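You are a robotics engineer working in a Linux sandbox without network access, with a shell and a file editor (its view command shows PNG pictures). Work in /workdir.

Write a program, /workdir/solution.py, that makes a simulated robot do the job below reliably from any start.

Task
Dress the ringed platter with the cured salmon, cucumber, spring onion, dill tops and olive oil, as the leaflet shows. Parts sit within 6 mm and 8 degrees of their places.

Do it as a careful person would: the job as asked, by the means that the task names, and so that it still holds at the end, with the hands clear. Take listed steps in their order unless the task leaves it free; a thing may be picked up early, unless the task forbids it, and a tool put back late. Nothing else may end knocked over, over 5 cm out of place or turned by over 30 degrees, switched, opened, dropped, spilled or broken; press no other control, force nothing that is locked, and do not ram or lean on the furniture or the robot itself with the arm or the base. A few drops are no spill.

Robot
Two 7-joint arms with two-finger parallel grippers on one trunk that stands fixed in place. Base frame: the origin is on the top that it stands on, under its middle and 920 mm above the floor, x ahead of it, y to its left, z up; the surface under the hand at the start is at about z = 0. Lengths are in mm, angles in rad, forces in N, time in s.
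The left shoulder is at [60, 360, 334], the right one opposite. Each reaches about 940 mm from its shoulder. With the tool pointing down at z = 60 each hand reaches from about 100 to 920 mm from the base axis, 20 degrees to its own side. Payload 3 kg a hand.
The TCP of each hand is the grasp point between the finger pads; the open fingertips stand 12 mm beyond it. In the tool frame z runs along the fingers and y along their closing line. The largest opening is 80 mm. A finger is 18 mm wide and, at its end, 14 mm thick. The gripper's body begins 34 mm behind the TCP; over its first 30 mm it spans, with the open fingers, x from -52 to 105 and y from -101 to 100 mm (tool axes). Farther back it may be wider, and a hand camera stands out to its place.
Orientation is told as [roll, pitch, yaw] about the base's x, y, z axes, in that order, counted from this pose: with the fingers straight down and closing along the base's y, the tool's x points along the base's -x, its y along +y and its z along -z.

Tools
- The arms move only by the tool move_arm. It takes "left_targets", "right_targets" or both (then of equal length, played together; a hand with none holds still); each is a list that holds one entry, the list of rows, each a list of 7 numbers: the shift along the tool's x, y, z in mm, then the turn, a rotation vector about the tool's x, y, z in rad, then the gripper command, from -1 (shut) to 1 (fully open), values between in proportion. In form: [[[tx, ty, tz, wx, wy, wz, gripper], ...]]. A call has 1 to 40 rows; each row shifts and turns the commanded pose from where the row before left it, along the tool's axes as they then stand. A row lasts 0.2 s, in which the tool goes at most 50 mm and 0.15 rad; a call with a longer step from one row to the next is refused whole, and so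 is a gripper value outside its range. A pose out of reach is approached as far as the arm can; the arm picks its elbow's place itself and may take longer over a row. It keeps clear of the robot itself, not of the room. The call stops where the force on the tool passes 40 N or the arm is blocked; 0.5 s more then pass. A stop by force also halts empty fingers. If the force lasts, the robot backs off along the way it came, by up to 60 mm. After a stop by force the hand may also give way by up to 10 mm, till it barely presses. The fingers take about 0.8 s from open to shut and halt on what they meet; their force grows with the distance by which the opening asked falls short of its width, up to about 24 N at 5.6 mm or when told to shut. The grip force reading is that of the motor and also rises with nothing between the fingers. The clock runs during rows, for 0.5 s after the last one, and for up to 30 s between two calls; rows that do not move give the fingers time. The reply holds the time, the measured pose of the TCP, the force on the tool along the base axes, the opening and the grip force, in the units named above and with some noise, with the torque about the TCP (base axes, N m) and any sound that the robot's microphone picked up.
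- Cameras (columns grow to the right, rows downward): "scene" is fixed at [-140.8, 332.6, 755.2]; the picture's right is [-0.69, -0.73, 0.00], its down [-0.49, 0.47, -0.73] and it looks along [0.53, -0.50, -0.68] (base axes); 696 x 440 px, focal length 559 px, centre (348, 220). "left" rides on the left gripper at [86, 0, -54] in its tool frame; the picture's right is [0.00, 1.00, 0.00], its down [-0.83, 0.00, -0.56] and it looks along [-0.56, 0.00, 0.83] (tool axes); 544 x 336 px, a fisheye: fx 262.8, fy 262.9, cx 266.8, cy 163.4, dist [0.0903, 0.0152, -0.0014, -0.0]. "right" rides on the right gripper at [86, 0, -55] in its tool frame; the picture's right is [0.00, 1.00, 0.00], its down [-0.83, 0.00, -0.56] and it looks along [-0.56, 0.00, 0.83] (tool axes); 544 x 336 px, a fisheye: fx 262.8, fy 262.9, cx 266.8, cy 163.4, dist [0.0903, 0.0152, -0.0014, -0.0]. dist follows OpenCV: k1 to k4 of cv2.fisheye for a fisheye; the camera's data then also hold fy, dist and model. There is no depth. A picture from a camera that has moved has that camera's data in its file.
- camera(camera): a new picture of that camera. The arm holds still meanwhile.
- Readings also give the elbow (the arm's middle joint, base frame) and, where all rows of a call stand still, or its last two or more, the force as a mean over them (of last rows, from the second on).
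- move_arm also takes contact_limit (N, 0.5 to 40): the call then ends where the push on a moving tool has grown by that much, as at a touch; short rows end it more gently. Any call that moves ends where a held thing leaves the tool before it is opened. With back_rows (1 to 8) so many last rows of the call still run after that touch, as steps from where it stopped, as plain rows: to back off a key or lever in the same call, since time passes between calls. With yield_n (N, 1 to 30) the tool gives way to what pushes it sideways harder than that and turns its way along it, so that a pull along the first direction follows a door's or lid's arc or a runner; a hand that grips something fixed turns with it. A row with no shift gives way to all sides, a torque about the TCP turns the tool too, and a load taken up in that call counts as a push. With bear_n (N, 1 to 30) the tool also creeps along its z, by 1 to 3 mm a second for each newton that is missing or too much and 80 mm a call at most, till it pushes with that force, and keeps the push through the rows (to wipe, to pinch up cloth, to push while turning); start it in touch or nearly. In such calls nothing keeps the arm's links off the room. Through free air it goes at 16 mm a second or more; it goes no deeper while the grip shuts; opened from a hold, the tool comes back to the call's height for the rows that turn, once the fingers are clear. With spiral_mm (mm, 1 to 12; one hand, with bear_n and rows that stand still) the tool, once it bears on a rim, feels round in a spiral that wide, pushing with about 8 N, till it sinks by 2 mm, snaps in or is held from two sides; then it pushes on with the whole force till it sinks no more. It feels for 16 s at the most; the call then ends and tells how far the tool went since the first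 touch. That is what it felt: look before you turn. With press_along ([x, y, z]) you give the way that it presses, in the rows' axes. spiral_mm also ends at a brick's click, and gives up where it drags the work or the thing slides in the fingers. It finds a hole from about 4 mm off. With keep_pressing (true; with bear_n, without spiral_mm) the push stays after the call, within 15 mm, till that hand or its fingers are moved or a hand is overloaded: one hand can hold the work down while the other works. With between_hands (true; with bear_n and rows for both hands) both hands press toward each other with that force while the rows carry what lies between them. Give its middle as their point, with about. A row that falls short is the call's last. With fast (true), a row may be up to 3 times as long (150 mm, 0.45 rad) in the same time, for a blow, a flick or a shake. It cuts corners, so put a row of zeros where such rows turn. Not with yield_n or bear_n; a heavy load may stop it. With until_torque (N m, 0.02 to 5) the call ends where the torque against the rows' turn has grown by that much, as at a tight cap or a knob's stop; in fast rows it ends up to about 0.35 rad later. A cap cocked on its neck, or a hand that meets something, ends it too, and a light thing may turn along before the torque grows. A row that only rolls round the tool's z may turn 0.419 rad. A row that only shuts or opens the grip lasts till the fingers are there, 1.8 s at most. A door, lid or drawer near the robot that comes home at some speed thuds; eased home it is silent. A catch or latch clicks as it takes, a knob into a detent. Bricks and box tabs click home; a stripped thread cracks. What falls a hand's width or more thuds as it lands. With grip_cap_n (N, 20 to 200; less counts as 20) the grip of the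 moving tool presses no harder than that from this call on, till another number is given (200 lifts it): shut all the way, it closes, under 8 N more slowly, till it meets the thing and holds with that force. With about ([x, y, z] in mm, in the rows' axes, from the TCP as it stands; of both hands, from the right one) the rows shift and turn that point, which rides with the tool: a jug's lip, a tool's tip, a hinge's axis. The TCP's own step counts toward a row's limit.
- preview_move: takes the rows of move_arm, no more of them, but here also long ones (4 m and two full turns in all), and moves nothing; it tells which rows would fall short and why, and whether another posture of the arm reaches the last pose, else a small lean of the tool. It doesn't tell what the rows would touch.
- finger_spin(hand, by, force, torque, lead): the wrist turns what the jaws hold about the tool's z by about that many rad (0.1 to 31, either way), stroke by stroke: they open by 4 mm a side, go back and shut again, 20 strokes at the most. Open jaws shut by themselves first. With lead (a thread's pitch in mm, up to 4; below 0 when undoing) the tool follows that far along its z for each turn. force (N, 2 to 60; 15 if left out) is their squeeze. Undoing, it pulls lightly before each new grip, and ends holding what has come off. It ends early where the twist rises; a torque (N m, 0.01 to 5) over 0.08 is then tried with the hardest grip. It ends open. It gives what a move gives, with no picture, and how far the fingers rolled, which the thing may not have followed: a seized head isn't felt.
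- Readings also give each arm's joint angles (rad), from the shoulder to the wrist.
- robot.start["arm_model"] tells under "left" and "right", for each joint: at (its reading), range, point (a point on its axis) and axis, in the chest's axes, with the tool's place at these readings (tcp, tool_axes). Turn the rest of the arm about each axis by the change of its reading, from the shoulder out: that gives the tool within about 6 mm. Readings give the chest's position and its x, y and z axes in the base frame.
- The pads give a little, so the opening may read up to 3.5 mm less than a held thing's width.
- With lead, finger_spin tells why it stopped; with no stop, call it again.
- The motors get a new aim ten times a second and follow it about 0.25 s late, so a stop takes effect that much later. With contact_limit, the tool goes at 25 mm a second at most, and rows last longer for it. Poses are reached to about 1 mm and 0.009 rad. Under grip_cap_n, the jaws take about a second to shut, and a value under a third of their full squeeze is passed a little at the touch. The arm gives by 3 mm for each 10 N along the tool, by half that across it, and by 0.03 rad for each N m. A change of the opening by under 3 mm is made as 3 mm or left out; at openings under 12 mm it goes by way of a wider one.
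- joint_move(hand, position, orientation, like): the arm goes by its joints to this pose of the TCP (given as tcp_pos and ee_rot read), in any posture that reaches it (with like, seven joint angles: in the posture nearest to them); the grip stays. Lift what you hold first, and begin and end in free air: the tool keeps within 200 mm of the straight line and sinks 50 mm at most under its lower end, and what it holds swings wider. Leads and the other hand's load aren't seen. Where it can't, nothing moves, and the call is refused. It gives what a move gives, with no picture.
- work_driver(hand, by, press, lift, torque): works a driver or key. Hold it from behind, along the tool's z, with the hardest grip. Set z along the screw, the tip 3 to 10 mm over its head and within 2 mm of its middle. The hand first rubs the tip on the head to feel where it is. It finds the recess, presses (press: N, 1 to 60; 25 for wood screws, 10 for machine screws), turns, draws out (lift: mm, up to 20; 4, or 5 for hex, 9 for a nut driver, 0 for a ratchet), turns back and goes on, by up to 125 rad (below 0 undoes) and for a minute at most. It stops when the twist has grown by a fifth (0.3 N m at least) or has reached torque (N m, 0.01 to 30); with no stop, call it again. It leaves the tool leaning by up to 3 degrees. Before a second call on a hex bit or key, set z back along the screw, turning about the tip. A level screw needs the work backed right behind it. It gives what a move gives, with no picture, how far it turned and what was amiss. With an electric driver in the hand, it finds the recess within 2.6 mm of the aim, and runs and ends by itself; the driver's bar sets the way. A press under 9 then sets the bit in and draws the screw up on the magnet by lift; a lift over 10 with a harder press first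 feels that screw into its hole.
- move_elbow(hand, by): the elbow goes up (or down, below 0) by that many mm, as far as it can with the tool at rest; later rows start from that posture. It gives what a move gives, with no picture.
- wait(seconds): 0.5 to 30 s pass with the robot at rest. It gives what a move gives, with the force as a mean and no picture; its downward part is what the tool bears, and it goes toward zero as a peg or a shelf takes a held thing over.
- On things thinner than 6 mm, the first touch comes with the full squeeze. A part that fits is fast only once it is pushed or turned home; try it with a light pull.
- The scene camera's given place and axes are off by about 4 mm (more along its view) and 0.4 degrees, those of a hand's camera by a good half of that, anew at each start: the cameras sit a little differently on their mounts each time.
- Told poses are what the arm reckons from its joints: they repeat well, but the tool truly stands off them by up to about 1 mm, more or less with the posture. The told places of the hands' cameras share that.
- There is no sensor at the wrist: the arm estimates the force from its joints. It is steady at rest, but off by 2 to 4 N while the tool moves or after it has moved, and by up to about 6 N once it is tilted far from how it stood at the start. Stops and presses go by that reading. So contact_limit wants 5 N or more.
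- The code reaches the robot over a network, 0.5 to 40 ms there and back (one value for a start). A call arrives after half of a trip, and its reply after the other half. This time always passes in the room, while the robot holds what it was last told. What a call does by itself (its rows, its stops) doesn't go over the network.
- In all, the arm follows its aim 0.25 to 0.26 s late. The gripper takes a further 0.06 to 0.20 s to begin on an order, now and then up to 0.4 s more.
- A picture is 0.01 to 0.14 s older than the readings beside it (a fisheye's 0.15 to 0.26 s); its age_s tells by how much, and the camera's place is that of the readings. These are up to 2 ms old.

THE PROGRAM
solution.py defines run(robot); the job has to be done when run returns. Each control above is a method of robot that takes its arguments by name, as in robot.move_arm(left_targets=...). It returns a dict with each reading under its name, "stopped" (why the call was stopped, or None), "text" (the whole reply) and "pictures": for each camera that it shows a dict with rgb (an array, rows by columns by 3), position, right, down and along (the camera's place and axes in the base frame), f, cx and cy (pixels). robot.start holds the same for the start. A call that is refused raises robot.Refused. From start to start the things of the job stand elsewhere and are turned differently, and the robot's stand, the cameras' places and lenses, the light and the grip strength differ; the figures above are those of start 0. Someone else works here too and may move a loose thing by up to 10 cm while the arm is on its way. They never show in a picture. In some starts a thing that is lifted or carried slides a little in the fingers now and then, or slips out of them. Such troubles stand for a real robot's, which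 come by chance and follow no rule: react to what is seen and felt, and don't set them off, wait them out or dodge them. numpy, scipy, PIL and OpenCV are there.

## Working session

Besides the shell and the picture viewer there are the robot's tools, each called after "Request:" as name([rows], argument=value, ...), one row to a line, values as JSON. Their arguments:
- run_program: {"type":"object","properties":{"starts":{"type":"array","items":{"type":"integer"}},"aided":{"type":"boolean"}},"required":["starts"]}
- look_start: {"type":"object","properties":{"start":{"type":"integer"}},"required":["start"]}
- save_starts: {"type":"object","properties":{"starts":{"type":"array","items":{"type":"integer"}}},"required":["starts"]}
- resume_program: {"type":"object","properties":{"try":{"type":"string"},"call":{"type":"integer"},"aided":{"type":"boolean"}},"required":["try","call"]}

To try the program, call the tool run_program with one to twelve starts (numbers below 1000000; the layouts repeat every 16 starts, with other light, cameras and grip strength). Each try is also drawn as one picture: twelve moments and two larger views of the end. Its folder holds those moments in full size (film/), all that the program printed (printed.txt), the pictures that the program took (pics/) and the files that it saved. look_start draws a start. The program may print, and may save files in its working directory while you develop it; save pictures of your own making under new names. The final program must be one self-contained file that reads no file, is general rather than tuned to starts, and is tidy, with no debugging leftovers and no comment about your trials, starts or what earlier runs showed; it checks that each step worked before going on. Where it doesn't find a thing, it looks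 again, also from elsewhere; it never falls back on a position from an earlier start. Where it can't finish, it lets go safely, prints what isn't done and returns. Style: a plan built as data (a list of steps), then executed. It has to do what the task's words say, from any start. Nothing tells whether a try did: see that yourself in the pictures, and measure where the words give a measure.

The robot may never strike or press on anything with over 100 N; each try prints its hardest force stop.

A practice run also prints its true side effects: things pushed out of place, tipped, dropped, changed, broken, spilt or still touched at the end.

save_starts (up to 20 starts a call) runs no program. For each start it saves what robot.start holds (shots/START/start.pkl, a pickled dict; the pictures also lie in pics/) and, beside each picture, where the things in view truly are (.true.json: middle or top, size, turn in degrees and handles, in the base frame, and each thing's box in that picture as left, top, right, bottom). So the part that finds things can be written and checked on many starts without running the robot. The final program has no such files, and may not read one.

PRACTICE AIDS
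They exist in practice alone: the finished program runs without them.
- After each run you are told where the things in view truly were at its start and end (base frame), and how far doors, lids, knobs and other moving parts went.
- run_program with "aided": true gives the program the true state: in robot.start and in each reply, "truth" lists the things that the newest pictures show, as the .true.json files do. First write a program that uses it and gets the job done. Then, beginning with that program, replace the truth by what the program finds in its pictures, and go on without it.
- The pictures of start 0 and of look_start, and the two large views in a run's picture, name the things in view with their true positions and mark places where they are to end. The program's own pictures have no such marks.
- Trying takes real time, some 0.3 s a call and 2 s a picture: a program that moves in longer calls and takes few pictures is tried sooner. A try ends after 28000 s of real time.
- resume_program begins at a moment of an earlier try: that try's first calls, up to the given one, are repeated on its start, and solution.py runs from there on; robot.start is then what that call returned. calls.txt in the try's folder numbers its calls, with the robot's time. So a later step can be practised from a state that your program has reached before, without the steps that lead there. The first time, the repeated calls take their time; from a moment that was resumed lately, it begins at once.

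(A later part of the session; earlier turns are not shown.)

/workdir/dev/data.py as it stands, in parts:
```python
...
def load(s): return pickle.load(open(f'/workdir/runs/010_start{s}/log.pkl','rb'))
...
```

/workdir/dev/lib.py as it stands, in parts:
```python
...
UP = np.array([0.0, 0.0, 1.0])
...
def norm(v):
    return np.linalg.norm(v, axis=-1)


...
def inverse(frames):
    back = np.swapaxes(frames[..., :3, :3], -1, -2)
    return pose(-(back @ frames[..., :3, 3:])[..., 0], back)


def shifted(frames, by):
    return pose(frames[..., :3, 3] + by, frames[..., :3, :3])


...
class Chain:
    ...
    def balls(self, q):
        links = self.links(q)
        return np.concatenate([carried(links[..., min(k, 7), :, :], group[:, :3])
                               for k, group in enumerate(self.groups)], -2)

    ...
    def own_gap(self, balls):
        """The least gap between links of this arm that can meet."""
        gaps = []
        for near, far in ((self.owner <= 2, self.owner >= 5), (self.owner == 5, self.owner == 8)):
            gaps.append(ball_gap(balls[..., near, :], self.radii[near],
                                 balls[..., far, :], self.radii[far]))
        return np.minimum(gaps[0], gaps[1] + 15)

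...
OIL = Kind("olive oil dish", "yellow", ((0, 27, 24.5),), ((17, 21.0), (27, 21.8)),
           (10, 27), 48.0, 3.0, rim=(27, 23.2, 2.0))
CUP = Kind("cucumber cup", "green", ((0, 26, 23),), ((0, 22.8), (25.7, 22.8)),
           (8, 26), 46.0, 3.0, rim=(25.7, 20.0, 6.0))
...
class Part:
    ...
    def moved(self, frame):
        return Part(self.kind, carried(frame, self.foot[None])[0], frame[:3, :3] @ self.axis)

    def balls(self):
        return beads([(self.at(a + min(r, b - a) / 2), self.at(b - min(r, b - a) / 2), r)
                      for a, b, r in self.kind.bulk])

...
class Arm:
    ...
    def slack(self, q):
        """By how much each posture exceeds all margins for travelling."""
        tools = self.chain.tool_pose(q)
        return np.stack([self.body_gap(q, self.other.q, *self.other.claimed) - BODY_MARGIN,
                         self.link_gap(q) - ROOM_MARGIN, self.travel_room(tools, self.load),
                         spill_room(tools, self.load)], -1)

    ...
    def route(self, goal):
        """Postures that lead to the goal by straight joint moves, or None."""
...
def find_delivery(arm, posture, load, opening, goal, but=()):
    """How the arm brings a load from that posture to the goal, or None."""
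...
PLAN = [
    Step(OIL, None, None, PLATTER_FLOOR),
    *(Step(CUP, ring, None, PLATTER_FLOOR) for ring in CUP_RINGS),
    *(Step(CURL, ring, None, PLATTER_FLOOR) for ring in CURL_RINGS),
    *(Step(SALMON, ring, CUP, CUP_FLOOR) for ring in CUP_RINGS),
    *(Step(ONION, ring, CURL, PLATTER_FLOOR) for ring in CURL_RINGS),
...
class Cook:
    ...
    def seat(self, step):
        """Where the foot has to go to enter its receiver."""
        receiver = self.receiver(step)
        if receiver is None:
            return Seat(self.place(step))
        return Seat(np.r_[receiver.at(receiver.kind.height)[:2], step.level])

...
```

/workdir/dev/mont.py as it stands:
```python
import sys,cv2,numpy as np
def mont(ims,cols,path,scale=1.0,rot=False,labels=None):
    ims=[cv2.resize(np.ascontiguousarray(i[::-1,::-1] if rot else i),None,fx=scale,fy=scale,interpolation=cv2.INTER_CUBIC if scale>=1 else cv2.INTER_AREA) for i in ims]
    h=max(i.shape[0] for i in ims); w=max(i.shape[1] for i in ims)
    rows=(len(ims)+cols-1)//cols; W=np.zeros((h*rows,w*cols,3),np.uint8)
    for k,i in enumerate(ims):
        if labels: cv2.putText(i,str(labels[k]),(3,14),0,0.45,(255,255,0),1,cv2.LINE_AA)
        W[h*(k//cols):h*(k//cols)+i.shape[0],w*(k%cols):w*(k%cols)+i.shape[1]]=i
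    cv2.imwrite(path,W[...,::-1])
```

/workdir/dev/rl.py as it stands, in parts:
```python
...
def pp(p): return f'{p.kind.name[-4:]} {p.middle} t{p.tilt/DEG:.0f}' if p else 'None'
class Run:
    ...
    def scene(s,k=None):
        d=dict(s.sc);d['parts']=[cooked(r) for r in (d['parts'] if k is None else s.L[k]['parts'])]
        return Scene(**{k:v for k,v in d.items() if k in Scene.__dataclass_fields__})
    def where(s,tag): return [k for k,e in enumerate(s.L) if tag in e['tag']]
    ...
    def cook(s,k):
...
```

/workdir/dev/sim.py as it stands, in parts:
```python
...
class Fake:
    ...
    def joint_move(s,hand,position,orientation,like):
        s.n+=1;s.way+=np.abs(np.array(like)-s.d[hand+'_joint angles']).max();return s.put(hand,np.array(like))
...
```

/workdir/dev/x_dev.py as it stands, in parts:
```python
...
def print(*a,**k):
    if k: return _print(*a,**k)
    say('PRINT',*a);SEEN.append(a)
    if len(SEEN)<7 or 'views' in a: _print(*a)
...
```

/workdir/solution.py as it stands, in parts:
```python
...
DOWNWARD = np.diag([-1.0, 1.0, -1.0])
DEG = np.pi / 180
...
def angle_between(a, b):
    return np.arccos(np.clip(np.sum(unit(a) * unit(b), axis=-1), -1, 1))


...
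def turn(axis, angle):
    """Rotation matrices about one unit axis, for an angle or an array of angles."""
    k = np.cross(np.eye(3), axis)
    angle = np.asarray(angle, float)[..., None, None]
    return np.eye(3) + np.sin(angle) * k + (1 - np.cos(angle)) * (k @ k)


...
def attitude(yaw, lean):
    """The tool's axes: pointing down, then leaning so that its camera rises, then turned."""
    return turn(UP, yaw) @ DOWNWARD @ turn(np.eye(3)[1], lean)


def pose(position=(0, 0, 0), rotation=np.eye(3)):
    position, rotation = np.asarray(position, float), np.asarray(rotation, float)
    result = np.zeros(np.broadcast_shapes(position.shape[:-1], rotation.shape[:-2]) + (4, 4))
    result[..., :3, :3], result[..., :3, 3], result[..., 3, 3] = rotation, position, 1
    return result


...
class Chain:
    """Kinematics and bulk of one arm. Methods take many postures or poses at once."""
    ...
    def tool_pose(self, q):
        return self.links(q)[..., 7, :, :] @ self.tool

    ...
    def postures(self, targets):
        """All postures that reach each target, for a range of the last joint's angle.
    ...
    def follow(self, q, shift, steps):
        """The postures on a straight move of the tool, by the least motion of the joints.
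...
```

Request:
run_program(starts=[1,3,10,13], aided=true)

```text
start 1: the program ran to its end; ended at 269 s after 199 calls; force stops 0; side effects: bites cup0 is still touched; picture: runs/018_start1/film.png
truly, at the start (base frame, mm): ringed platter middle [350.0, -120.0, 7.0], turned -90.0 degrees; cucumber cup middle [175.0, -95.0, 13.0], turned -100.0 degrees; salmon roll middle [248.0, -438.0, 15.0], turned 76.0 degrees; dill top middle [548.0, 189.0, 6.0], turned 168.0 degrees; cucumber ribbon curl middle [273.0, 159.0, 22.0], turned -90.0 degrees; spring onion brush middle [495.0, 138.0, 37.0], turned -90.0 degrees; cucumber cup middle [190.0, 149.0, 21.0], turned -101.0 degrees; salmon roll middle [203.0, -200.0, 15.0], turned -179.0 degrees; dill top middle [393.0, 139.0, 6.0], turned 6.0 degrees; cucumber ribbon curl middle [337.0, 94.0, 14.0], turned -174.0 degrees; spring onion brush middle [495.0, 74.0, 37.0], turned -90.0 degrees; cucumber cup middle [420.0, 41.0, 13.0], turned -56.0 degrees; salmon roll middle [242.0, -323.0, 23.0], turned -83.0 degrees; dill top middle [512.0, -203.0, 6.0], turned -102.0 degrees; cucumber ribbon curl middle [378.0, -281.0, 22.0], turned 80.0 degrees; spring onion brush middle [495.0, 10.0, 37.0], turned -90.0 degrees
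truly, at the end (base frame, mm): ringed platter middle [350.0, -120.0, 7.0], turned -90.0 degrees; cucumber cup middle [175.0, -95.0, 79.0], turned -100.0 degrees; salmon roll middle [248.0, -438.0, 15.0], turned 76.0 degrees; dill top middle [548.0, 189.0, 6.0], turned 168.0 degrees; cucumber ribbon curl middle [273.0, 159.0, 22.0], turned -90.0 degrees; spring onion brush middle [495.0, 138.0, 37.0], turned -90.0 degrees; cucumber cup middle [190.0, 149.0, 21.0], turned -101.0 degrees; salmon roll middle [203.0, -200.0, 15.0], turned -179.0 degrees; dill top middle [393.0, 139.0, 6.0], turned 6.0 degrees; cucumber ribbon curl middle [337.0, 94.0, 14.0], turned -174.0 degrees; spring onion brush middle [495.0, 74.0, 37.0], turned -90.0 degrees; cucumber cup middle [418.0, -120.0, 22.0], turned -67.0 degrees; salmon roll middle [242.0, -323.0, 23.0], turned -83.0 degrees; dill top middle [512.0, -203.0, 6.0], turned -102.0 degrees; cucumber ribbon curl middle [378.0, -281.0, 22.0], turned 80.0 degrees; spring onion brush middle [495.0, 10.0, 37.0], turned -90.0 degrees
the cucumber cup on ring 3: the right arm refused a move: it found no way there; nothing moved
the cucumber cup on ring 3: the right arm refused a move: it found no way there; nothing moved
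the cucumber cup on ring 3: the right arm refused a move: it found no way there; nothing moved
the cucumber cup on ring 3: the right arm refused a move: it found no way there; nothing moved
the cucumber cup on ring 3: the right arm refused a move: it found no way there; nothing moved
the cucumber cup on ring 3: the right arm refused a move: it found no way there; nothing moved
46 views 259 s

start 3: the program ran to its end; ended at 383 s after 291 calls; force stops 0; side effects: bites curl2 is still touched; picture: runs/018_start3/film.png
truly, at the start (base frame, mm): ringed platter middle [346.0, -125.0, 7.0], turned -90.0 degrees; cucumber cup middle [424.0, 61.0, 13.0], turned 153.0 degrees; salmon roll middle [481.0, -317.0, 15.0], turned -171.0 degrees; dill top middle [588.0, 167.0, 6.0], turned -166.0 degrees; cucumber ribbon curl middle [432.0, 153.0, 14.0], turned -95.0 degrees; spring onion brush middle [495.0, 138.0, 37.0], turned -90.0 degrees; cucumber cup middle [212.0, 95.0, 21.0], turned -65.0 degrees; salmon roll middle [235.0, -407.0, 23.0], turned 20.0 degrees; dill top middle [359.0, 98.0, 6.0], turned -152.0 degrees; cucumber ribbon curl middle [313.0, 158.0, 19.0], turned -178.0 degrees; spring onion brush middle [495.0, 74.0, 37.0], turned -90.0 degrees; cucumber cup middle [212.0, 31.0, 21.0], turned -40.0 degrees; salmon roll middle [316.0, -367.0, 23.0], turned -130.0 degrees; dill top middle [356.0, 30.0, 6.0], turned -147.0 degrees; cucumber ribbon curl middle [175.0, -90.0, 14.0], turned -85.0 degrees; spring onion brush middle [495.0, 10.0, 37.0], turned -90.0 degrees
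truly, at the end (base frame, mm): ringed platter middle [346.0, -125.0, 7.0], turned -90.0 degrees; cucumber cup middle [415.0, -125.0, 22.0], turned 175.0 degrees; salmon roll middle [481.0, -317.0, 15.0], turned -171.0 degrees; dill top middle [588.0, 167.0, 6.0], turned -166.0 degrees; cucumber ribbon curl middle [432.0, 153.0, 14.0], turned -95.0 degrees; spring onion brush middle [495.0, 138.0, 37.0], turned -90.0 degrees; cucumber cup middle [223.0, 66.0, 21.0], turned -124.0 degrees; salmon roll middle [235.0, -407.0, 23.0], turned 20.0 degrees; dill top middle [359.0, 98.0, 6.0], turned -152.0 degrees; cucumber ribbon curl middle [313.0, 158.0, 19.0], turned -178.0 degrees; spring onion brush middle [495.0, 74.0, 37.0], turned -90.0 degrees; cucumber cup middle [312.0, -65.0, 22.0], turned -35.0 degrees; salmon roll middle [316.0, -367.0, 23.0], turned -130.0 degrees; dill top middle [356.0, 30.0, 6.0], turned -147.0 degrees; cucumber ribbon curl middle [175.0, -89.0, 80.0], turned -84.0 degrees; spring onion brush middle [495.0, 10.0, 37.0], turned -90.0 degrees
the cucumber cup on ring 5: the right arm refused a move: it found no way there; nothing moved
the cucumber cup on ring 5: the right arm refused a move: it found no way there; nothing moved
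the cucumber cup on ring 5: the right arm refused a move: it found no way there; nothing moved
the cucumber cup on ring 5: the right arm refused a move: it found no way there; nothing moved
the cucumber cup on ring 5: the right arm refused a move: it found no way there; nothing moved
the cucumber cup on ring 5: the right arm refused a move: it found no way there; nothing moved
60 views 372 s

start 10: the program ran to its end; ended at 156 s after 103 calls; force stops 0; side effects: bites oil is still touched; picture: runs/018_start10/film.png
truly, at the start (base frame, mm): ringed platter middle [350.0, -120.0, 7.0], turned -90.0 degrees; cucumber cup middle [269.0, 145.0, 21.0], turned 144.0 degrees; salmon roll middle [500.0, -215.0, 15.0], turned -93.0 degrees; dill top middle [624.0, 143.0, 6.0], turned -67.0 degrees; cucumber ribbon curl middle [348.0, 132.0, 14.0], turned 114.0 degrees; spring onion brush middle [506.0, 143.0, 37.0], turned -88.0 degrees; salmon roll middle [354.0, -317.0, 23.0], turned 174.0 degrees; dill top middle [418.0, 125.0, 6.0], turned 13.0 degrees; cucumber ribbon curl middle [516.0, -99.0, 14.0], turned 142.0 degrees; spring onion brush middle [509.0, 79.0, 37.0], turned -88.0 degrees; salmon roll middle [490.0, -288.0, 15.0], turned -11.0 degrees; dill top middle [403.0, 64.0, 6.0], turned -83.0 degrees; cucumber ribbon curl middle [271.0, 55.0, 22.0], turned 34.0 degrees; spring onion brush middle [511.0, 15.0, 37.0], turned -88.0 degrees; olive oil dish middle [300.0, -395.0, 22.0], turned -122.0 degrees; leaflet middle [664.0, -140.0, 133.0], turned -90.0 degrees
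truly, at the end (base frame, mm): ringed platter middle [350.0, -120.0, 7.0], turned -90.0 degrees; cucumber cup middle [269.0, 145.0, 21.0], turned 144.0 degrees; salmon roll middle [500.0, -215.0, 15.0], turned -93.0 degrees; dill top middle [624.0, 143.0, 6.0], turned -67.0 degrees; cucumber ribbon curl middle [348.0, 132.0, 14.0], turned 114.0 degrees; spring onion brush middle [506.0, 143.0, 37.0], turned -88.0 degrees; cucumber cup middle [168.0, 8.0, 18.0], turned 116.0 degrees; salmon roll middle [354.0, -317.0, 23.0], turned 174.0 degrees; dill top middle [418.0, 125.0, 6.0], turned 13.0 degrees; cucumber ribbon curl middle [516.0, -99.0, 14.0], turned 142.0 degrees; spring onion brush middle [509.0, 79.0, 37.0], turned -88.0 degrees; cucumber cup middle [186.0, -146.0, 13.0], turned -37.0 degrees; salmon roll middle [490.0, -288.0, 15.0], turned -11.0 degrees; dill top middle [403.0, 64.0, 6.0], turned -83.0 degrees; cucumber ribbon curl middle [271.0, 55.0, 22.0], turned 34.0 degrees; spring onion brush middle [511.0, 15.0, 37.0], turned -88.0 degrees
the olive oil dish on the middle ring: the right arm refused a move: it found no way there; nothing moved
the olive oil dish on the middle ring: the right arm refused a move: it found no way there; nothing moved
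the olive oil dish on the middle ring: the right arm refused a move: it found no way there; nothing moved
the olive oil dish on the middle ring: the right arm refused a move: it found no way there; nothing moved
the olive oil dish on the middle ring: the right arm refused a move: it found no way there; nothing moved
the olive oil dish on the middle ring: the right arm refused a move: it found no way there; nothing moved
26 views 163 s

start 13: the program ran to its end; ended at 1583 s after 989 calls; force stops 1, the hardest at 48 N; side effects: bites dill0 broken; picture: runs/018_start13/film.png
truly, at the start (base frame, mm): ringed platter middle [350.0, -120.0, 7.0], turned -90.0 degrees; cucumber cup middle [212.0, 159.0, 21.0], turned -90.0 degrees; dill top middle [596.0, 86.0, 6.0], turned 79.0 degrees; cucumber ribbon curl middle [420.0, 134.0, 14.0], turned 51.0 degrees; spring onion brush middle [495.0, 138.0, 37.0], turned -90.0 degrees; cucumber cup middle [212.0, 95.0, 21.0], turned -65.0 degrees; salmon roll middle [426.0, -305.0, 15.0], turned 102.0 degrees; dill top middle [339.0, 148.0, 6.0], turned 43.0 degrees; cucumber ribbon curl middle [394.0, 53.0, 14.0], turned -173.0 degrees; spring onion brush middle [495.0, 74.0, 37.0], turned -90.0 degrees; cucumber cup middle [189.0, -72.0, 13.0], turned -80.0 degrees; salmon roll middle [512.0, -102.0, 15.0], turned 33.0 degrees; dill top middle [612.0, 193.0, 6.0], turned 138.0 degrees; cucumber ribbon curl middle [320.0, 43.0, 18.0], turned -99.0 degrees; spring onion brush middle [495.0, 10.0, 37.0], turned -90.0 degrees; olive oil dish middle [365.0, -400.0, 22.0], turned 142.0 degrees
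truly, at the end (base frame, mm): ringed platter middle [350.0, -120.0, 7.0], turned -90.0 degrees; cucumber cup middle [316.0, -60.0, 22.0], turned -102.0 degrees; salmon roll middle [315.0, -180.0, 33.0], turned 150.0 degrees; dill top middle [412.0, -122.0, 54.0], turned -141.0 degrees; cucumber ribbon curl middle [385.0, -179.0, 23.0], turned 36.0 degrees; spring onion brush middle [385.0, -178.0, 41.0], turned -110.0 degrees; cucumber cup middle [418.0, -120.0, 22.0], turned -92.0 degrees; salmon roll middle [316.0, -60.0, 33.0], turned 128.0 degrees; dill top middle [311.0, -60.0, 54.0], turned -141.0 degrees; cucumber ribbon curl middle [384.0, -62.0, 23.0], turned -136.0 degrees; spring onion brush middle [283.0, -120.0, 41.0], turned -112.0 degrees; cucumber cup middle [317.0, -178.0, 22.0], turned -167.0 degrees; salmon roll middle [417.0, -120.0, 33.0], turned 50.0 degrees; dill top middle [322.0, -199.0, 46.0], turned 163.0 degrees; cucumber ribbon curl middle [282.0, -119.0, 23.0], turned -29.0 degrees; spring onion brush middle [384.0, -61.0, 41.0], turned -105.0 degrees
the olive oil dish on the middle ring: the olive oil dish is not where it was
the olive oil dish on the middle ring: the olive oil dish is not where it was
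the cucumber cup on ring 1: the fingers missed the cucumber cup
the cucumber cup on ring 3: no hand can take the cucumber cup where it is
the cucumber cup on ring 5: no hand can take the cucumber cup where it is
the salmon roll on ring 5: it has shifted in the fingers
204 views 1765 s
```

```bash
cd /workdir; tail -22 runs/018_start10/calls.txt | head -12; grep -v -E "refused" runs/018_start10/dev.txt | tail -6 | cut -c1-170; cd dev; cat > t17.py <<'EOF'
from rl import *
np.set_printoptions(precision=2)
for name,kind,st in (('018_start10',OIL,0),('018_start1',CUP,2),('018_start3',CUP,3)):
    r=Run(name);k=len(r.L)-1;c=r.cook(k);A=c.arms[0];p=min(c.scene.parts,key=lambda p:norm((p.middle-A.tool[:3,3])[:2]));print(r.L[k]['tag'],pp(p))
    A.load=p.moved(inverse(shifted(A.tool,UP*(p.foot[2]+22-A.tool[2,3]))));A.opening=58;c.scene.parts.remove(p)
    d=find_delivery(A,A.q,A.load,58,c.seat(PLAN[st]));R=A.route(d.posture);print(A.q,*R,sep='\n')
    q=np.linspace(A.q,R[0],7);print(A.slack(q)[:,0],A.chain.own_gap(A.chain.balls(q)))
EOF
OMP_NUM_THREADS=1 python3 t17.py
```

```text
72 96.0 s wait
73 96.0 s camera
74 123.1 s joint_move
75 125.2 s joint_move
76 126.2 s wait
77 126.3 s camera
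78 127.7 s joint_move
79 128.7 s wait
80 128.7 s camera
81 130.3 s joint_move
82 131.3 s wait
83 131.3 s camera
   148 v26 PRINT Not done: the spring onion brush on ring 4
   148 v26 PRINT Not done: the spring onion brush on ring 6
   148 v26 PRINT Not done: the dill top on ring 1
   148 v26 PRINT Not done: the dill top on ring 3
   148 v26 PRINT Not done: the dill top on ring 5
   148 v26 PRINT 26 views 163 s
['carry_out', 'fetch', 'take'] dish [ 299.4 -394.2   21.5] t0
[-0.3  0.2  0.4  2.7  2.7 -0.4 -0.8]
[ 1.3  0.1 -0.5  2.8  0.5  0.1 -0.7]
[31.5 31.6 31.7 31.8 31.9 32.  32.1] [64.5 64.6 64.7 64.8 64.9 65.  65.1]
['carry_out', 'fetch', 'take']  cup [175.1 -95.2  13. ] t0
[ 0.4  0.4  1.   2.6  2.4 -0.4  0.3]
[ 0.6  0.3  0.5  2.5  1.2 -0.1  0.6]
[ 0.8  0.1  0.   2.7 -0.   0.3  0.9]
[ 6.2 21.5 22.1 21.  19.9 18.8 17.7] [56.7 56.  55.1 54.  52.9 51.8 50.7]
['carry_out', 'fetch', 'take'] curl [173.6 -90.9  13.5] t0
[ 1.6  0.3 -0.7  2.6 -2.4 -0.4  1. ]
[ 0.5 -0.   0.1  2.9 -0.1  0.4 -3.3]
[ 4.4 25.5 36.7 28.1 30.5 36.8 19.5] [37.4 58.5 69.7 61.1 63.5 69.8 52.5]
```

```bash
cd /workdir; tail -10 runs/018_start10/calls.txt; cd dev; cat > /tmp/x.py <<'EOF'
np.set_printoptions(precision=3,suppress=True,linewidth=200)
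def run(robot):
    s=robot.start;q=np.array(s['right_joint angles']);p=np.array(s['right_tcp_pos']);o=s['right_ee_rot'];print(q,p,o)
    def jm(tag,p,o,like):
        try: d=robot.joint_move(hand='right',position=list(map(float,p)),orientation=list(o),like=list(map(float,like)));print(tag,'ok',d['right_joint angles']);return True
        except robot.Refused as e: print(tag,e)
    jm('up',p+[0,0,20],o,q)
    jm('out',p+[30,0,20],o,q)
    jm('far',[350,-120,86],o,[1.3,0.1,-0.5,2.8,0.5,0.1,-0.7])
    jm('far2',[350,-120,130],o,[1.3,0.1,-0.5,2.8,0.5,0.1,-0.7])
EOF
(echo "import numpy as np"; cat /tmp/x.py) > ../solution.py; python3 -c "
import pickle;print(pickle.load(open('../shots/0/start.pkl','rb'))['arm_model']['right']['range'])"
```

```text
84 134.7 s joint_move
85 138.0 s joint_move
86 139.0 s wait
87 139.1 s camera
88 140.0 s move_arm
89 141.3 s move_arm
90 143.4 s move_arm
91 144.1 s move_arm
92 145.3 s move_arm
93 148.2 s move_arm
[[-2.86234, 2.86234], [-1.72788, 1.72788], [-2.86234, 2.86234], [0.10472, 3.03687], [-2.86234, 2.86234], [-0.57596, 3.12414], [-3.64774, 2.07694]]
```

Request:
resume_program(try="018_start10", call=92)

```text
start 10: the program ran to its end; ended at 147 s after 4 calls; force stops 0; side effects: bites oil is still touched; picture: runs/019_start10/film.png
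truly, at the start (base frame, mm): ringed platter middle [350.0, -120.0, 7.0], turned -90.0 degrees; cucumber cup middle [269.0, 145.0, 21.0], turned 144.0 degrees; salmon roll middle [500.0, -215.0, 15.0], turned -93.0 degrees; dill top middle [624.0, 143.0, 6.0], turned -67.0 degrees; cucumber ribbon curl middle [348.0, 132.0, 14.0], turned 114.0 degrees; spring onion brush middle [506.0, 143.0, 37.0], turned -88.0 degrees; salmon roll middle [354.0, -317.0, 23.0], turned 174.0 degrees; dill top middle [418.0, 125.0, 6.0], turned 13.0 degrees; cucumber ribbon curl middle [516.0, -99.0, 14.0], turned 142.0 degrees; spring onion brush middle [509.0, 79.0, 37.0], turned -88.0 degrees; salmon roll middle [490.0, -288.0, 15.0], turned -11.0 degrees; dill top middle [403.0, 64.0, 6.0], turned -83.0 degrees; cucumber ribbon curl middle [271.0, 55.0, 22.0], turned 34.0 degrees; spring onion brush middle [511.0, 15.0, 37.0], turned -88.0 degrees; olive oil dish middle [300.0, -395.0, 22.0], turned -122.0 degrees; leaflet middle [664.0, -140.0, 133.0], turned -90.0 degrees
truly, at the end (base frame, mm): ringed platter middle [350.0, -120.0, 7.0], turned -90.0 degrees; salmon roll middle [500.0, -215.0, 15.0], turned -93.0 degrees; dill top middle [624.0, 143.0, 6.0], turned -67.0 degrees; cucumber ribbon curl middle [348.0, 132.0, 14.0], turned 114.0 degrees; spring onion brush middle [506.0, 143.0, 37.0], turned -88.0 degrees; salmon roll middle [354.0, -317.0, 23.0], turned 174.0 degrees; dill top middle [418.0, 125.0, 6.0], turned 13.0 degrees; cucumber ribbon curl middle [516.0, -99.0, 14.0], turned 142.0 degrees; spring onion brush middle [509.0, 79.0, 37.0], turned -88.0 degrees; cucumber cup middle [186.0, -146.0, 13.0], turned -37.0 degrees; salmon roll middle [490.0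, -288.0, 15.0], turned -11.0 degrees; dill top middle [403.0, 64.0, 6.0], turned -83.0 degrees; spring onion brush middle [511.0, 15.0, 37.0], turned -88.0 degrees; olive oil dish middle [329.0, -395.0, 42.0], turned -122.0 degrees; small fish board middle [311.0, -361.0, 4.0], turned -88.0 degrees; bottle cap middle [394.0, 653.0, 201.0], turned -65.0 degrees
[ 0.115  0.353  0.066  2.697  2.41  -0.185 -0.419] [ 299.5 -394.5   30.8] [0.002, -0.11, -1.819]
up ok [-0.052, 0.288, 0.213, 2.7, 2.457, -0.258, -0.499]
out ok [-0.143, 0.342, 0.276, 2.601, 2.475, -0.318, -0.559]
far it found no way there; nothing moved
far2 it found no way there; nothing moved
```

```bash
cd /workdir/dev; cat > /tmp/x.py <<'EOF'
np.set_printoptions(precision=2,suppress=True,linewidth=200)
def run(robot):
    s=robot.start;q=np.array(s['right_joint angles'])
    import pickle
    st=MODEL
    c=Chain(st,np.array([0,0,334.]));now=[q]
    def jm(tag,like):
        t=c.tool_pose(np.array(like,float));o=Rotation.from_matrix(t[:3,:3]@DOWNWARD).as_euler('xyz')
        try: d=robot.joint_move(hand='right',position=t[:3,3].tolist(),orientation=o.tolist(),like=list(map(float,like)));now[0]=np.array(d['right_joint angles']);print(tag,'ok',t[:3,3],now[0]-like);return True
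        except robot.Refused as e: print(tag,t[:3,3],str(e)[:20])
    a=np.array([-0.143, 0.342, 0.276, 2.601, 2.475, -0.318, -0.559]);a=c.follow(a[None],UP*50,3)[0][0,-1]
    jm('up',a)
    T=pose([350,-120,100],attitude(0,-.11));Q,_=c.postures(pose(T[:3,3],turn(UP,np.arange(36)*np.pi/18)@T[:3,:3]));b=Q[np.argmin(norm(Q-[1.3,0.1,-0.5,2.8,0.5,0.1,-0.7]))];print(a,b)
    for share in (1,.8,.6,.4,.2):
        if jm(share,a+share*(b-a)):
            if share<1: jm('rest',b)
            break
    jm('back',a)
EOF
(cat src/00* src/10* src/20*; python3 -c "
import pickle;print('MODEL=',pickle.load(open('../shots/10/start.pkl','rb'))['arm_model']['right'])"; cat /tmp/x.py) > ../solution.py
```

```text
(no output)
```

Request:
resume_program(try="018_start10", call=92)

```text
start 10: the program ran to its end; ended at 154 s after 3 calls; force stops 0; side effects: none; picture: runs/020_start10/film.png
truly, at the start (base frame, mm): ringed platter middle [350.0, -120.0, 7.0], turned -90.0 degrees; cucumber cup middle [269.0, 145.0, 21.0], turned 144.0 degrees; salmon roll middle [500.0, -215.0, 15.0], turned -93.0 degrees; dill top middle [624.0, 143.0, 6.0], turned -67.0 degrees; cucumber ribbon curl middle [348.0, 132.0, 14.0], turned 114.0 degrees; spring onion brush middle [506.0, 143.0, 37.0], turned -88.0 degrees; salmon roll middle [354.0, -317.0, 23.0], turned 174.0 degrees; dill top middle [418.0, 125.0, 6.0], turned 13.0 degrees; cucumber ribbon curl middle [516.0, -99.0, 14.0], turned 142.0 degrees; spring onion brush middle [509.0, 79.0, 37.0], turned -88.0 degrees; salmon roll middle [490.0, -288.0, 15.0], turned -11.0 degrees; dill top middle [403.0, 64.0, 6.0], turned -83.0 degrees; cucumber ribbon curl middle [271.0, 55.0, 22.0], turned 34.0 degrees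; spring onion brush middle [511.0, 15.0, 37.0], turned -88.0 degrees; olive oil dish middle [300.0, -395.0, 22.0], turned -122.0 degrees; leaflet middle [664.0, -140.0, 133.0], turned -90.0 degrees
truly, at the end (base frame, mm): ringed platter middle [350.0, -120.0, 7.0], turned -90.0 degrees; dill top middle [624.0, 143.0, 6.0], turned -67.0 degrees; cucumber ribbon curl middle [348.0, 132.0, 14.0], turned 114.0 degrees; spring onion brush middle [506.0, 143.0, 37.0], turned -88.0 degrees; salmon roll middle [354.0, -317.0, 23.0], turned 174.0 degrees; dill top middle [418.0, 125.0, 6.0], turned 13.0 degrees; cucumber ribbon curl middle [516.0, -99.0, 14.0], turned 142.0 degrees; spring onion brush middle [509.0, 79.0, 37.0], turned -88.0 degrees; cucumber cup middle [186.0, -146.0, 13.0], turned -37.0 degrees; salmon roll middle [490.0, -288.0, 15.0], turned -11.0 degrees; dill top middle [403.0, 64.0, 6.0], turned -83.0 degrees; spring onion brush middle [511.0, 15.0, 37.0], turned -88.0 degrees; olive oil dish middle [312.0, -392.0, 22.0], turned -115.0 degrees; small fish board middle [311.0, -361.0, 4.0], turned -88.0 degrees; bottle cap middle [394.0, 653.0, 201.0], turned -65.0 degrees; red lid middle [362.0, 715.0, 99.0], turned -100.0 degrees
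up ok [ 328.71 -394.84  101.  ] [ 0.07  0.03 -0.04  0.03 -0.08  0.05  0.11]
[-0.38  0.21  0.46  2.59  2.67 -0.44 -0.81] [ 1.16  0.03 -0.42  2.84  0.36  0.18 -0.82]
1 ok [ 350.   -119.98  100.  ] [-0.14 -0.    0.14  0.   -0.02 -0.01  0.02]
back ok [ 328.71 -394.84  101.  ] [-0.01 -0.    0.01  0.   -0.    0.    0.  ]
```

```bash
cd /workdir/dev; cat > t17.py <<'EOF'
from rl import *
np.set_printoptions(precision=1)
for name in ('012_start3','018_start13','018_start1','018_start3'):
    r=Run(name)
    for k in r.where('take'):
        if k+1<len(r.L) and 'deliver' in r.L[k+1]['tag']:
            s=r.L[k]['side'];a,b=r.L[k]['arms'][s]['q'],r.L[k+1]['arms'][s]['q']
            if abs(a[4])>1.3 or a[5]<0.1 or abs(b[4])>1.3: print(name,k,r.L[k]['step'],a,b)
EOF
OMP_NUM_THREADS=1 python3 t17.py
```

```text
012_start3 55 3 [ 1.2  0.3  0.   2.5 -0.   0.4  0.2] [ 1.2  0.3 -0.7  2.5 -2.6 -0.4  0. ]
012_start3 113 8 [ 0.8  0.2 -0.9  2.7 -2.6 -0.4  0.3] [ 0.9  0.  -0.   2.8 -0.   0.3  0.3]
012_start3 123 9 [ 0.1  0.1 -0.6  2.8 -2.8 -0.3  0.4] [ 1.5  0.3 -0.9  2.5 -2.7 -0.4 -2.8]
018_start13 73 3 [0.9 0.3 0.  2.6 1.1 1.1 0.3] [ 0.9  0.1 -0.7  3.   1.9  1.1  0.1]
018_start13 177 13 [1.1 0.2 0.  2.6 2.4 0.4 0.3] [ 0.5  0.3  0.1  2.2  0.2  1.2 -2.9]
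```

```bash
cd /workdir/dev; cat > /tmp/x.py <<'EOF'
np.set_printoptions(precision=2,suppress=True,linewidth=200)
def run(robot):
    s=robot.start;q=np.array(s['right_joint angles'])
    c=Chain(MODEL,np.array([0,0,334.]));now=[q]
    def jm(tag,like):
        t=c.tool_pose(np.array(like,float));o=Rotation.from_matrix(t[:3,:3]@DOWNWARD).as_euler('xyz')
        try: d=robot.joint_move(hand='right',position=t[:3,3].tolist(),orientation=o.tolist(),like=list(map(float,like)));now[0]=np.array(d['right_joint angles']);print(tag,'ok',t[:3,3].round(),now[0]-like,d['right_grip_force']);return True
        except robot.Refused as e: print(tag,t[:3,3].round(),str(e)[:20])
    a=q
    T=pose([350,-120,86],attitude(0,-.11));Q,_=c.postures(pose(T[:3,3],turn(UP,np.arange(36)*np.pi/18)@T[:3,:3]));b=Q[np.argmin(norm(Q-[1.3,0.1,-0.5,2.8,0.5,0.1,-0.7]))];print(a,b)
    for share in (1,.8,.6,.4,.2):
        if jm(share,a+share*(b-a)):
            if share<1: jm('rest',b)
            break
    for i in range(3):
        jm('back',a);jm('again',b)
    for dz in (5,15,30):
        jm('back',a);jm(dz,c.follow(b[None],UP*dz,2)[0][0,-1])
EOF
(cat src/00* src/10* src/20*; python3 -c "
import pickle;print('MODEL=',pickle.load(open('../shots/10/start.pkl','rb'))['arm_model']['right'])"; cat /tmp/x.py) > ../solution.py
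```

```text
(no output)
```

Request:
resume_program(try="018_start10", call=93)

```text
start 10: the program ran to its end; ended at 156 s after 17 calls; force stops 0; side effects: bites oil is still touched; picture: runs/021_start10/film.png
truly, at the start (base frame, mm): ringed platter middle [350.0, -120.0, 7.0], turned -90.0 degrees; cucumber cup middle [269.0, 145.0, 21.0], turned 144.0 degrees; salmon roll middle [500.0, -215.0, 15.0], turned -93.0 degrees; dill top middle [624.0, 143.0, 6.0], turned -67.0 degrees; cucumber ribbon curl middle [348.0, 132.0, 14.0], turned 114.0 degrees; spring onion brush middle [506.0, 143.0, 37.0], turned -88.0 degrees; salmon roll middle [354.0, -317.0, 23.0], turned 174.0 degrees; dill top middle [418.0, 125.0, 6.0], turned 13.0 degrees; cucumber ribbon curl middle [516.0, -99.0, 14.0], turned 142.0 degrees; spring onion brush middle [509.0, 79.0, 37.0], turned -88.0 degrees; salmon roll middle [490.0, -288.0, 15.0], turned -11.0 degrees; dill top middle [403.0, 64.0, 6.0], turned -83.0 degrees; cucumber ribbon curl middle [271.0, 55.0, 22.0], turned 34.0 degrees; spring onion brush middle [511.0, 15.0, 37.0], turned -88.0 degrees; olive oil dish middle [300.0, -395.0, 22.0], turned -122.0 degrees; leaflet middle [664.0, -140.0, 133.0], turned -90.0 degrees
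truly, at the end (base frame, mm): ringed platter middle [350.0, -120.0, 7.0], turned -90.0 degrees; dill top middle [624.0, 143.0, 6.0], turned -67.0 degrees; cucumber ribbon curl middle [348.0, 132.0, 14.0], turned 114.0 degrees; spring onion brush middle [506.0, 143.0, 37.0], turned -88.0 degrees; salmon roll middle [354.0, -317.0, 23.0], turned 174.0 degrees; dill top middle [418.0, 125.0, 6.0], turned 13.0 degrees; cucumber ribbon curl middle [516.0, -99.0, 14.0], turned 142.0 degrees; spring onion brush middle [509.0, 79.0, 37.0], turned -88.0 degrees; cucumber cup middle [186.0, -146.0, 13.0], turned -37.0 degrees; salmon roll middle [490.0, -288.0, 15.0], turned -11.0 degrees; dill top middle [403.0, 64.0, 6.0], turned -83.0 degrees; spring onion brush middle [511.0, 15.0, 37.0], turned -88.0 degrees; olive oil dish middle [299.0, -395.0, 77.0], turned -122.0 degrees; small fish board middle [311.0, -361.0, 4.0], turned -88.0 degrees; bottle cap middle [394.0, 653.0, 201.0], turned -65.0 degrees; red lid middle [362.0, 715.0, 99.0], turned -100.0 degrees
[-0.32  0.19  0.41  2.69  2.65 -0.36 -0.76] [ 1.37  0.11 -0.56  2.83  0.54  0.13 -0.59]
1 [ 350. -120.   86.] it found no way ther
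0.8 [ 403. -188.   91.] it found no way ther
0.6 [ 422. -272.   91.] it found no way ther
0.4 ok [ 400. -349.   88.] [-0.03 -0.    0.04  0.01 -0.03 -0.    0.03] 19.3
rest [ 350. -120.   86.] it found no way ther
back ok [ 299. -395.   86.] [ 0.02  0.   -0.02 -0.01  0.01 -0.   -0.02] 18.9
again [ 350. -120.   86.] it found no way ther
back ok [ 299. -395.   86.] [ 0.01 -0.   -0.02 -0.    0.02  0.   -0.03] 18.6
again [ 350. -120.   86.] it found no way ther
back ok [ 299. -395.   86.] [ 0.01 -0.   -0.02 -0.    0.02  0.   -0.03] 19.5
again [ 350. -120.   86.] it found no way ther
back ok [ 299. -395.   86.] [ 0.01 -0.   -0.02 -0.    0.02  0.   -0.03] 18.8
5 [ 350. -120.   91.] it found no way ther
back ok [ 299. -395.   86.] [ 0.01 -0.   -0.02 -0.    0.02  0.   -0.03] 18.4
15 [ 350. -120.  101.] it found no way ther
back ok [ 299. -395.   86.] [ 0.01 -0.   -0.02 -0.    0.02  0.   -0.03] 19.4
30 [ 350. -120.  116.] it found no way ther
```

```bash
cd /workdir/dev; cat > /tmp/x.py <<'EOF'
np.set_printoptions(precision=2,suppress=True,linewidth=200)
def run(robot):
    s=robot.start;q=np.array(s['right_joint angles'])
    c=Chain(MODEL,np.array([0,0,334.]));now=[q]
    def jm(tag,like):
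        P=c.tool_pose(np.linspace(now[0],like,21));u=P[:,2,:3];p=P[:,:3,3]
        info='tilt ends %.0f max %.0f dev %.1f stray %.0f len %.0f sink %.0f'%(angle_between(u[0],u[-1])/DEG,angle_between(u,u[0]).max()/DEG,angle_between(u,np.linspace(u[0],u[-1],21)).max()/DEG,norm(p-np.linspace(p[0],p[-1],21)).max(),norm(p[0]-p[-1]),min(p[0,2],p[-1,2])-p[:,2].min())
        t=P[-1];o=Rotation.from_matrix(t[:3,:3]@DOWNWARD).as_euler('xyz')
        try: d=robot.joint_move(hand='right',position=t[:3,3].tolist(),orientation=o.tolist(),like=list(map(float,like)));now[0]=np.array(d['right_joint angles']);print(tag,'ok',info,d['right_grip_force'],d['time']);return True
        except robot.Refused as e: print(tag,'NO',info)
    a=q
    T=pose([350,-120,86],attitude(0,-.11));Q,_=c.postures(pose(T[:3,3],turn(UP,np.arange(36)*np.pi/18)@T[:3,:3]));b=Q[np.argmin(norm(Q-[1.3,0.1,-0.5,2.8,0.5,0.1,-0.7]))]
    for share in (.4,.55,.7,.85,1): jm(share,a+share*(b-a))
    def at(p,near):
        Q,_=c.postures(pose(p,turn(UP,np.arange(36)*np.pi/18)@T[:3,:3]));return Q[np.argmin(norm(Q-near))]
    m=at([450,-150,200],[.5,0,0,2.4,0,.7,0]);jm('m',m)
    for e in (.4,.8,1.2,1.6):
        jm('e',at([450,-150,200],m+[-e,0,e,0,0,0,0]));jm('m',m)
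    for y in (-350,-550):
        jm('y',at([350,y,200],m));jm('m',m)
EOF
(cat src/00* src/10* src/20*; python3 -c "
import pickle;print('MODEL=',pickle.load(open('../shots/10/start.pkl','rb'))['arm_model']['right'])"; cat /tmp/x.py) > ../solution.py
```

```text
(no output)
```

Request:
resume_program(try="018_start10", call=93)

```text
start 10: the program ran to its end; ended at 178 s after 18 calls; force stops 0; side effects: bites oil is still touched; picture: runs/022_start10/film.png
truly, at the start (base frame, mm): ringed platter middle [350.0, -120.0, 7.0], turned -90.0 degrees; cucumber cup middle [269.0, 145.0, 21.0], turned 144.0 degrees; salmon roll middle [500.0, -215.0, 15.0], turned -93.0 degrees; dill top middle [624.0, 143.0, 6.0], turned -67.0 degrees; cucumber ribbon curl middle [348.0, 132.0, 14.0], turned 114.0 degrees; spring onion brush middle [506.0, 143.0, 37.0], turned -88.0 degrees; salmon roll middle [354.0, -317.0, 23.0], turned 174.0 degrees; dill top middle [418.0, 125.0, 6.0], turned 13.0 degrees; cucumber ribbon curl middle [516.0, -99.0, 14.0], turned 142.0 degrees; spring onion brush middle [509.0, 79.0, 37.0], turned -88.0 degrees; salmon roll middle [490.0, -288.0, 15.0], turned -11.0 degrees; dill top middle [403.0, 64.0, 6.0], turned -83.0 degrees; cucumber ribbon curl middle [271.0, 55.0, 22.0], turned 34.0 degrees; spring onion brush middle [511.0, 15.0, 37.0], turned -88.0 degrees; olive oil dish middle [300.0, -395.0, 22.0], turned -122.0 degrees; leaflet middle [664.0, -140.0, 133.0], turned -90.0 degrees
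truly, at the end (base frame, mm): ringed platter middle [350.0, -120.0, 7.0], turned -90.0 degrees; cucumber cup middle [269.0, 145.0, 21.0], turned 144.0 degrees; salmon roll middle [500.0, -215.0, 15.0], turned -93.0 degrees; dill top middle [624.0, 143.0, 6.0], turned -67.0 degrees; cucumber ribbon curl middle [348.0, 132.0, 14.0], turned 114.0 degrees; spring onion brush middle [506.0, 143.0, 37.0], turned -88.0 degrees; cucumber cup middle [168.0, 8.0, 18.0], turned 116.0 degrees; salmon roll middle [354.0, -317.0, 23.0], turned 174.0 degrees; dill top middle [418.0, 125.0, 6.0], turned 13.0 degrees; cucumber ribbon curl middle [516.0, -99.0, 14.0], turned 142.0 degrees; spring onion brush middle [509.0, 79.0, 37.0], turned -88.0 degrees; salmon roll middle [490.0, -288.0, 15.0], turned -11.0 degrees; dill top middle [403.0, 64.0, 6.0], turned -83.0 degrees; cucumber ribbon curl middle [271.0, 55.0, 22.0], turned 34.0 degrees; spring onion brush middle [511.0, 15.0, 37.0], turned -88.0 degrees; olive oil dish middle [449.0, -149.0, 191.0], turned 12.0 degrees
0.4 ok tilt ends 10 max 10 dev 1.9 stray 22 len 111 sink 2 19.3 150.1
0.55 ok tilt ends 1 max 1 dev 0.3 stray 3 len 59 sink 0 18.9 151.3
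0.7 ok tilt ends 2 max 2 dev 0.2 stray 3 len 64 sink 0 19.0 152.5
0.85 ok tilt ends 3 max 3 dev 0.2 stray 3 len 66 sink 0 18.5 153.6
1 ok tilt ends 5 max 5 dev 0.2 stray 2 len 64 sink 0 18.8 154.8
m ok tilt ends 0 max 5 dev 4.6 stray 26 len 155 sink 0 18.0 157.1
e ok tilt ends 0 max 0 dev 0.1 stray 1 len 1 sink 0 18.9 158.4
m ok tilt ends 0 max 0 dev 0.1 stray 1 len 1 sink 0 18.4 159.7
e ok tilt ends 0 max 1 dev 0.9 stray 8 len 1 sink 0 18.9 161.7
m ok tilt ends 0 max 1 dev 0.8 stray 8 len 1 sink 0 18.5 163.8
e ok tilt ends 0 max 2 dev 2.2 stray 21 len 0 sink 0 19.1 166.2
m ok tilt ends 0 max 2 dev 2.0 stray 18 len 1 sink 0 18.7 168.5
e NO tilt ends 0 max 10 dev 10.4 stray 77 len 1 sink 71
m ok tilt ends 0 max 0 dev 0.0 stray 0 len 1 sink 0 18.7 169.3
y ok tilt ends 0 max 6 dev 5.8 stray 60 len 224 sink 0 19.0 171.5
m ok tilt ends 0 max 5 dev 5.6 stray 58 len 224 sink 0 19.0 173.8
y ok tilt ends 0 max 1 dev 1.3 stray 65 len 413 sink 0 18.6 175.9
m ok tilt ends 0 max 1 dev 1.4 stray 65 len 412 sink 0 19.1 177.9
```

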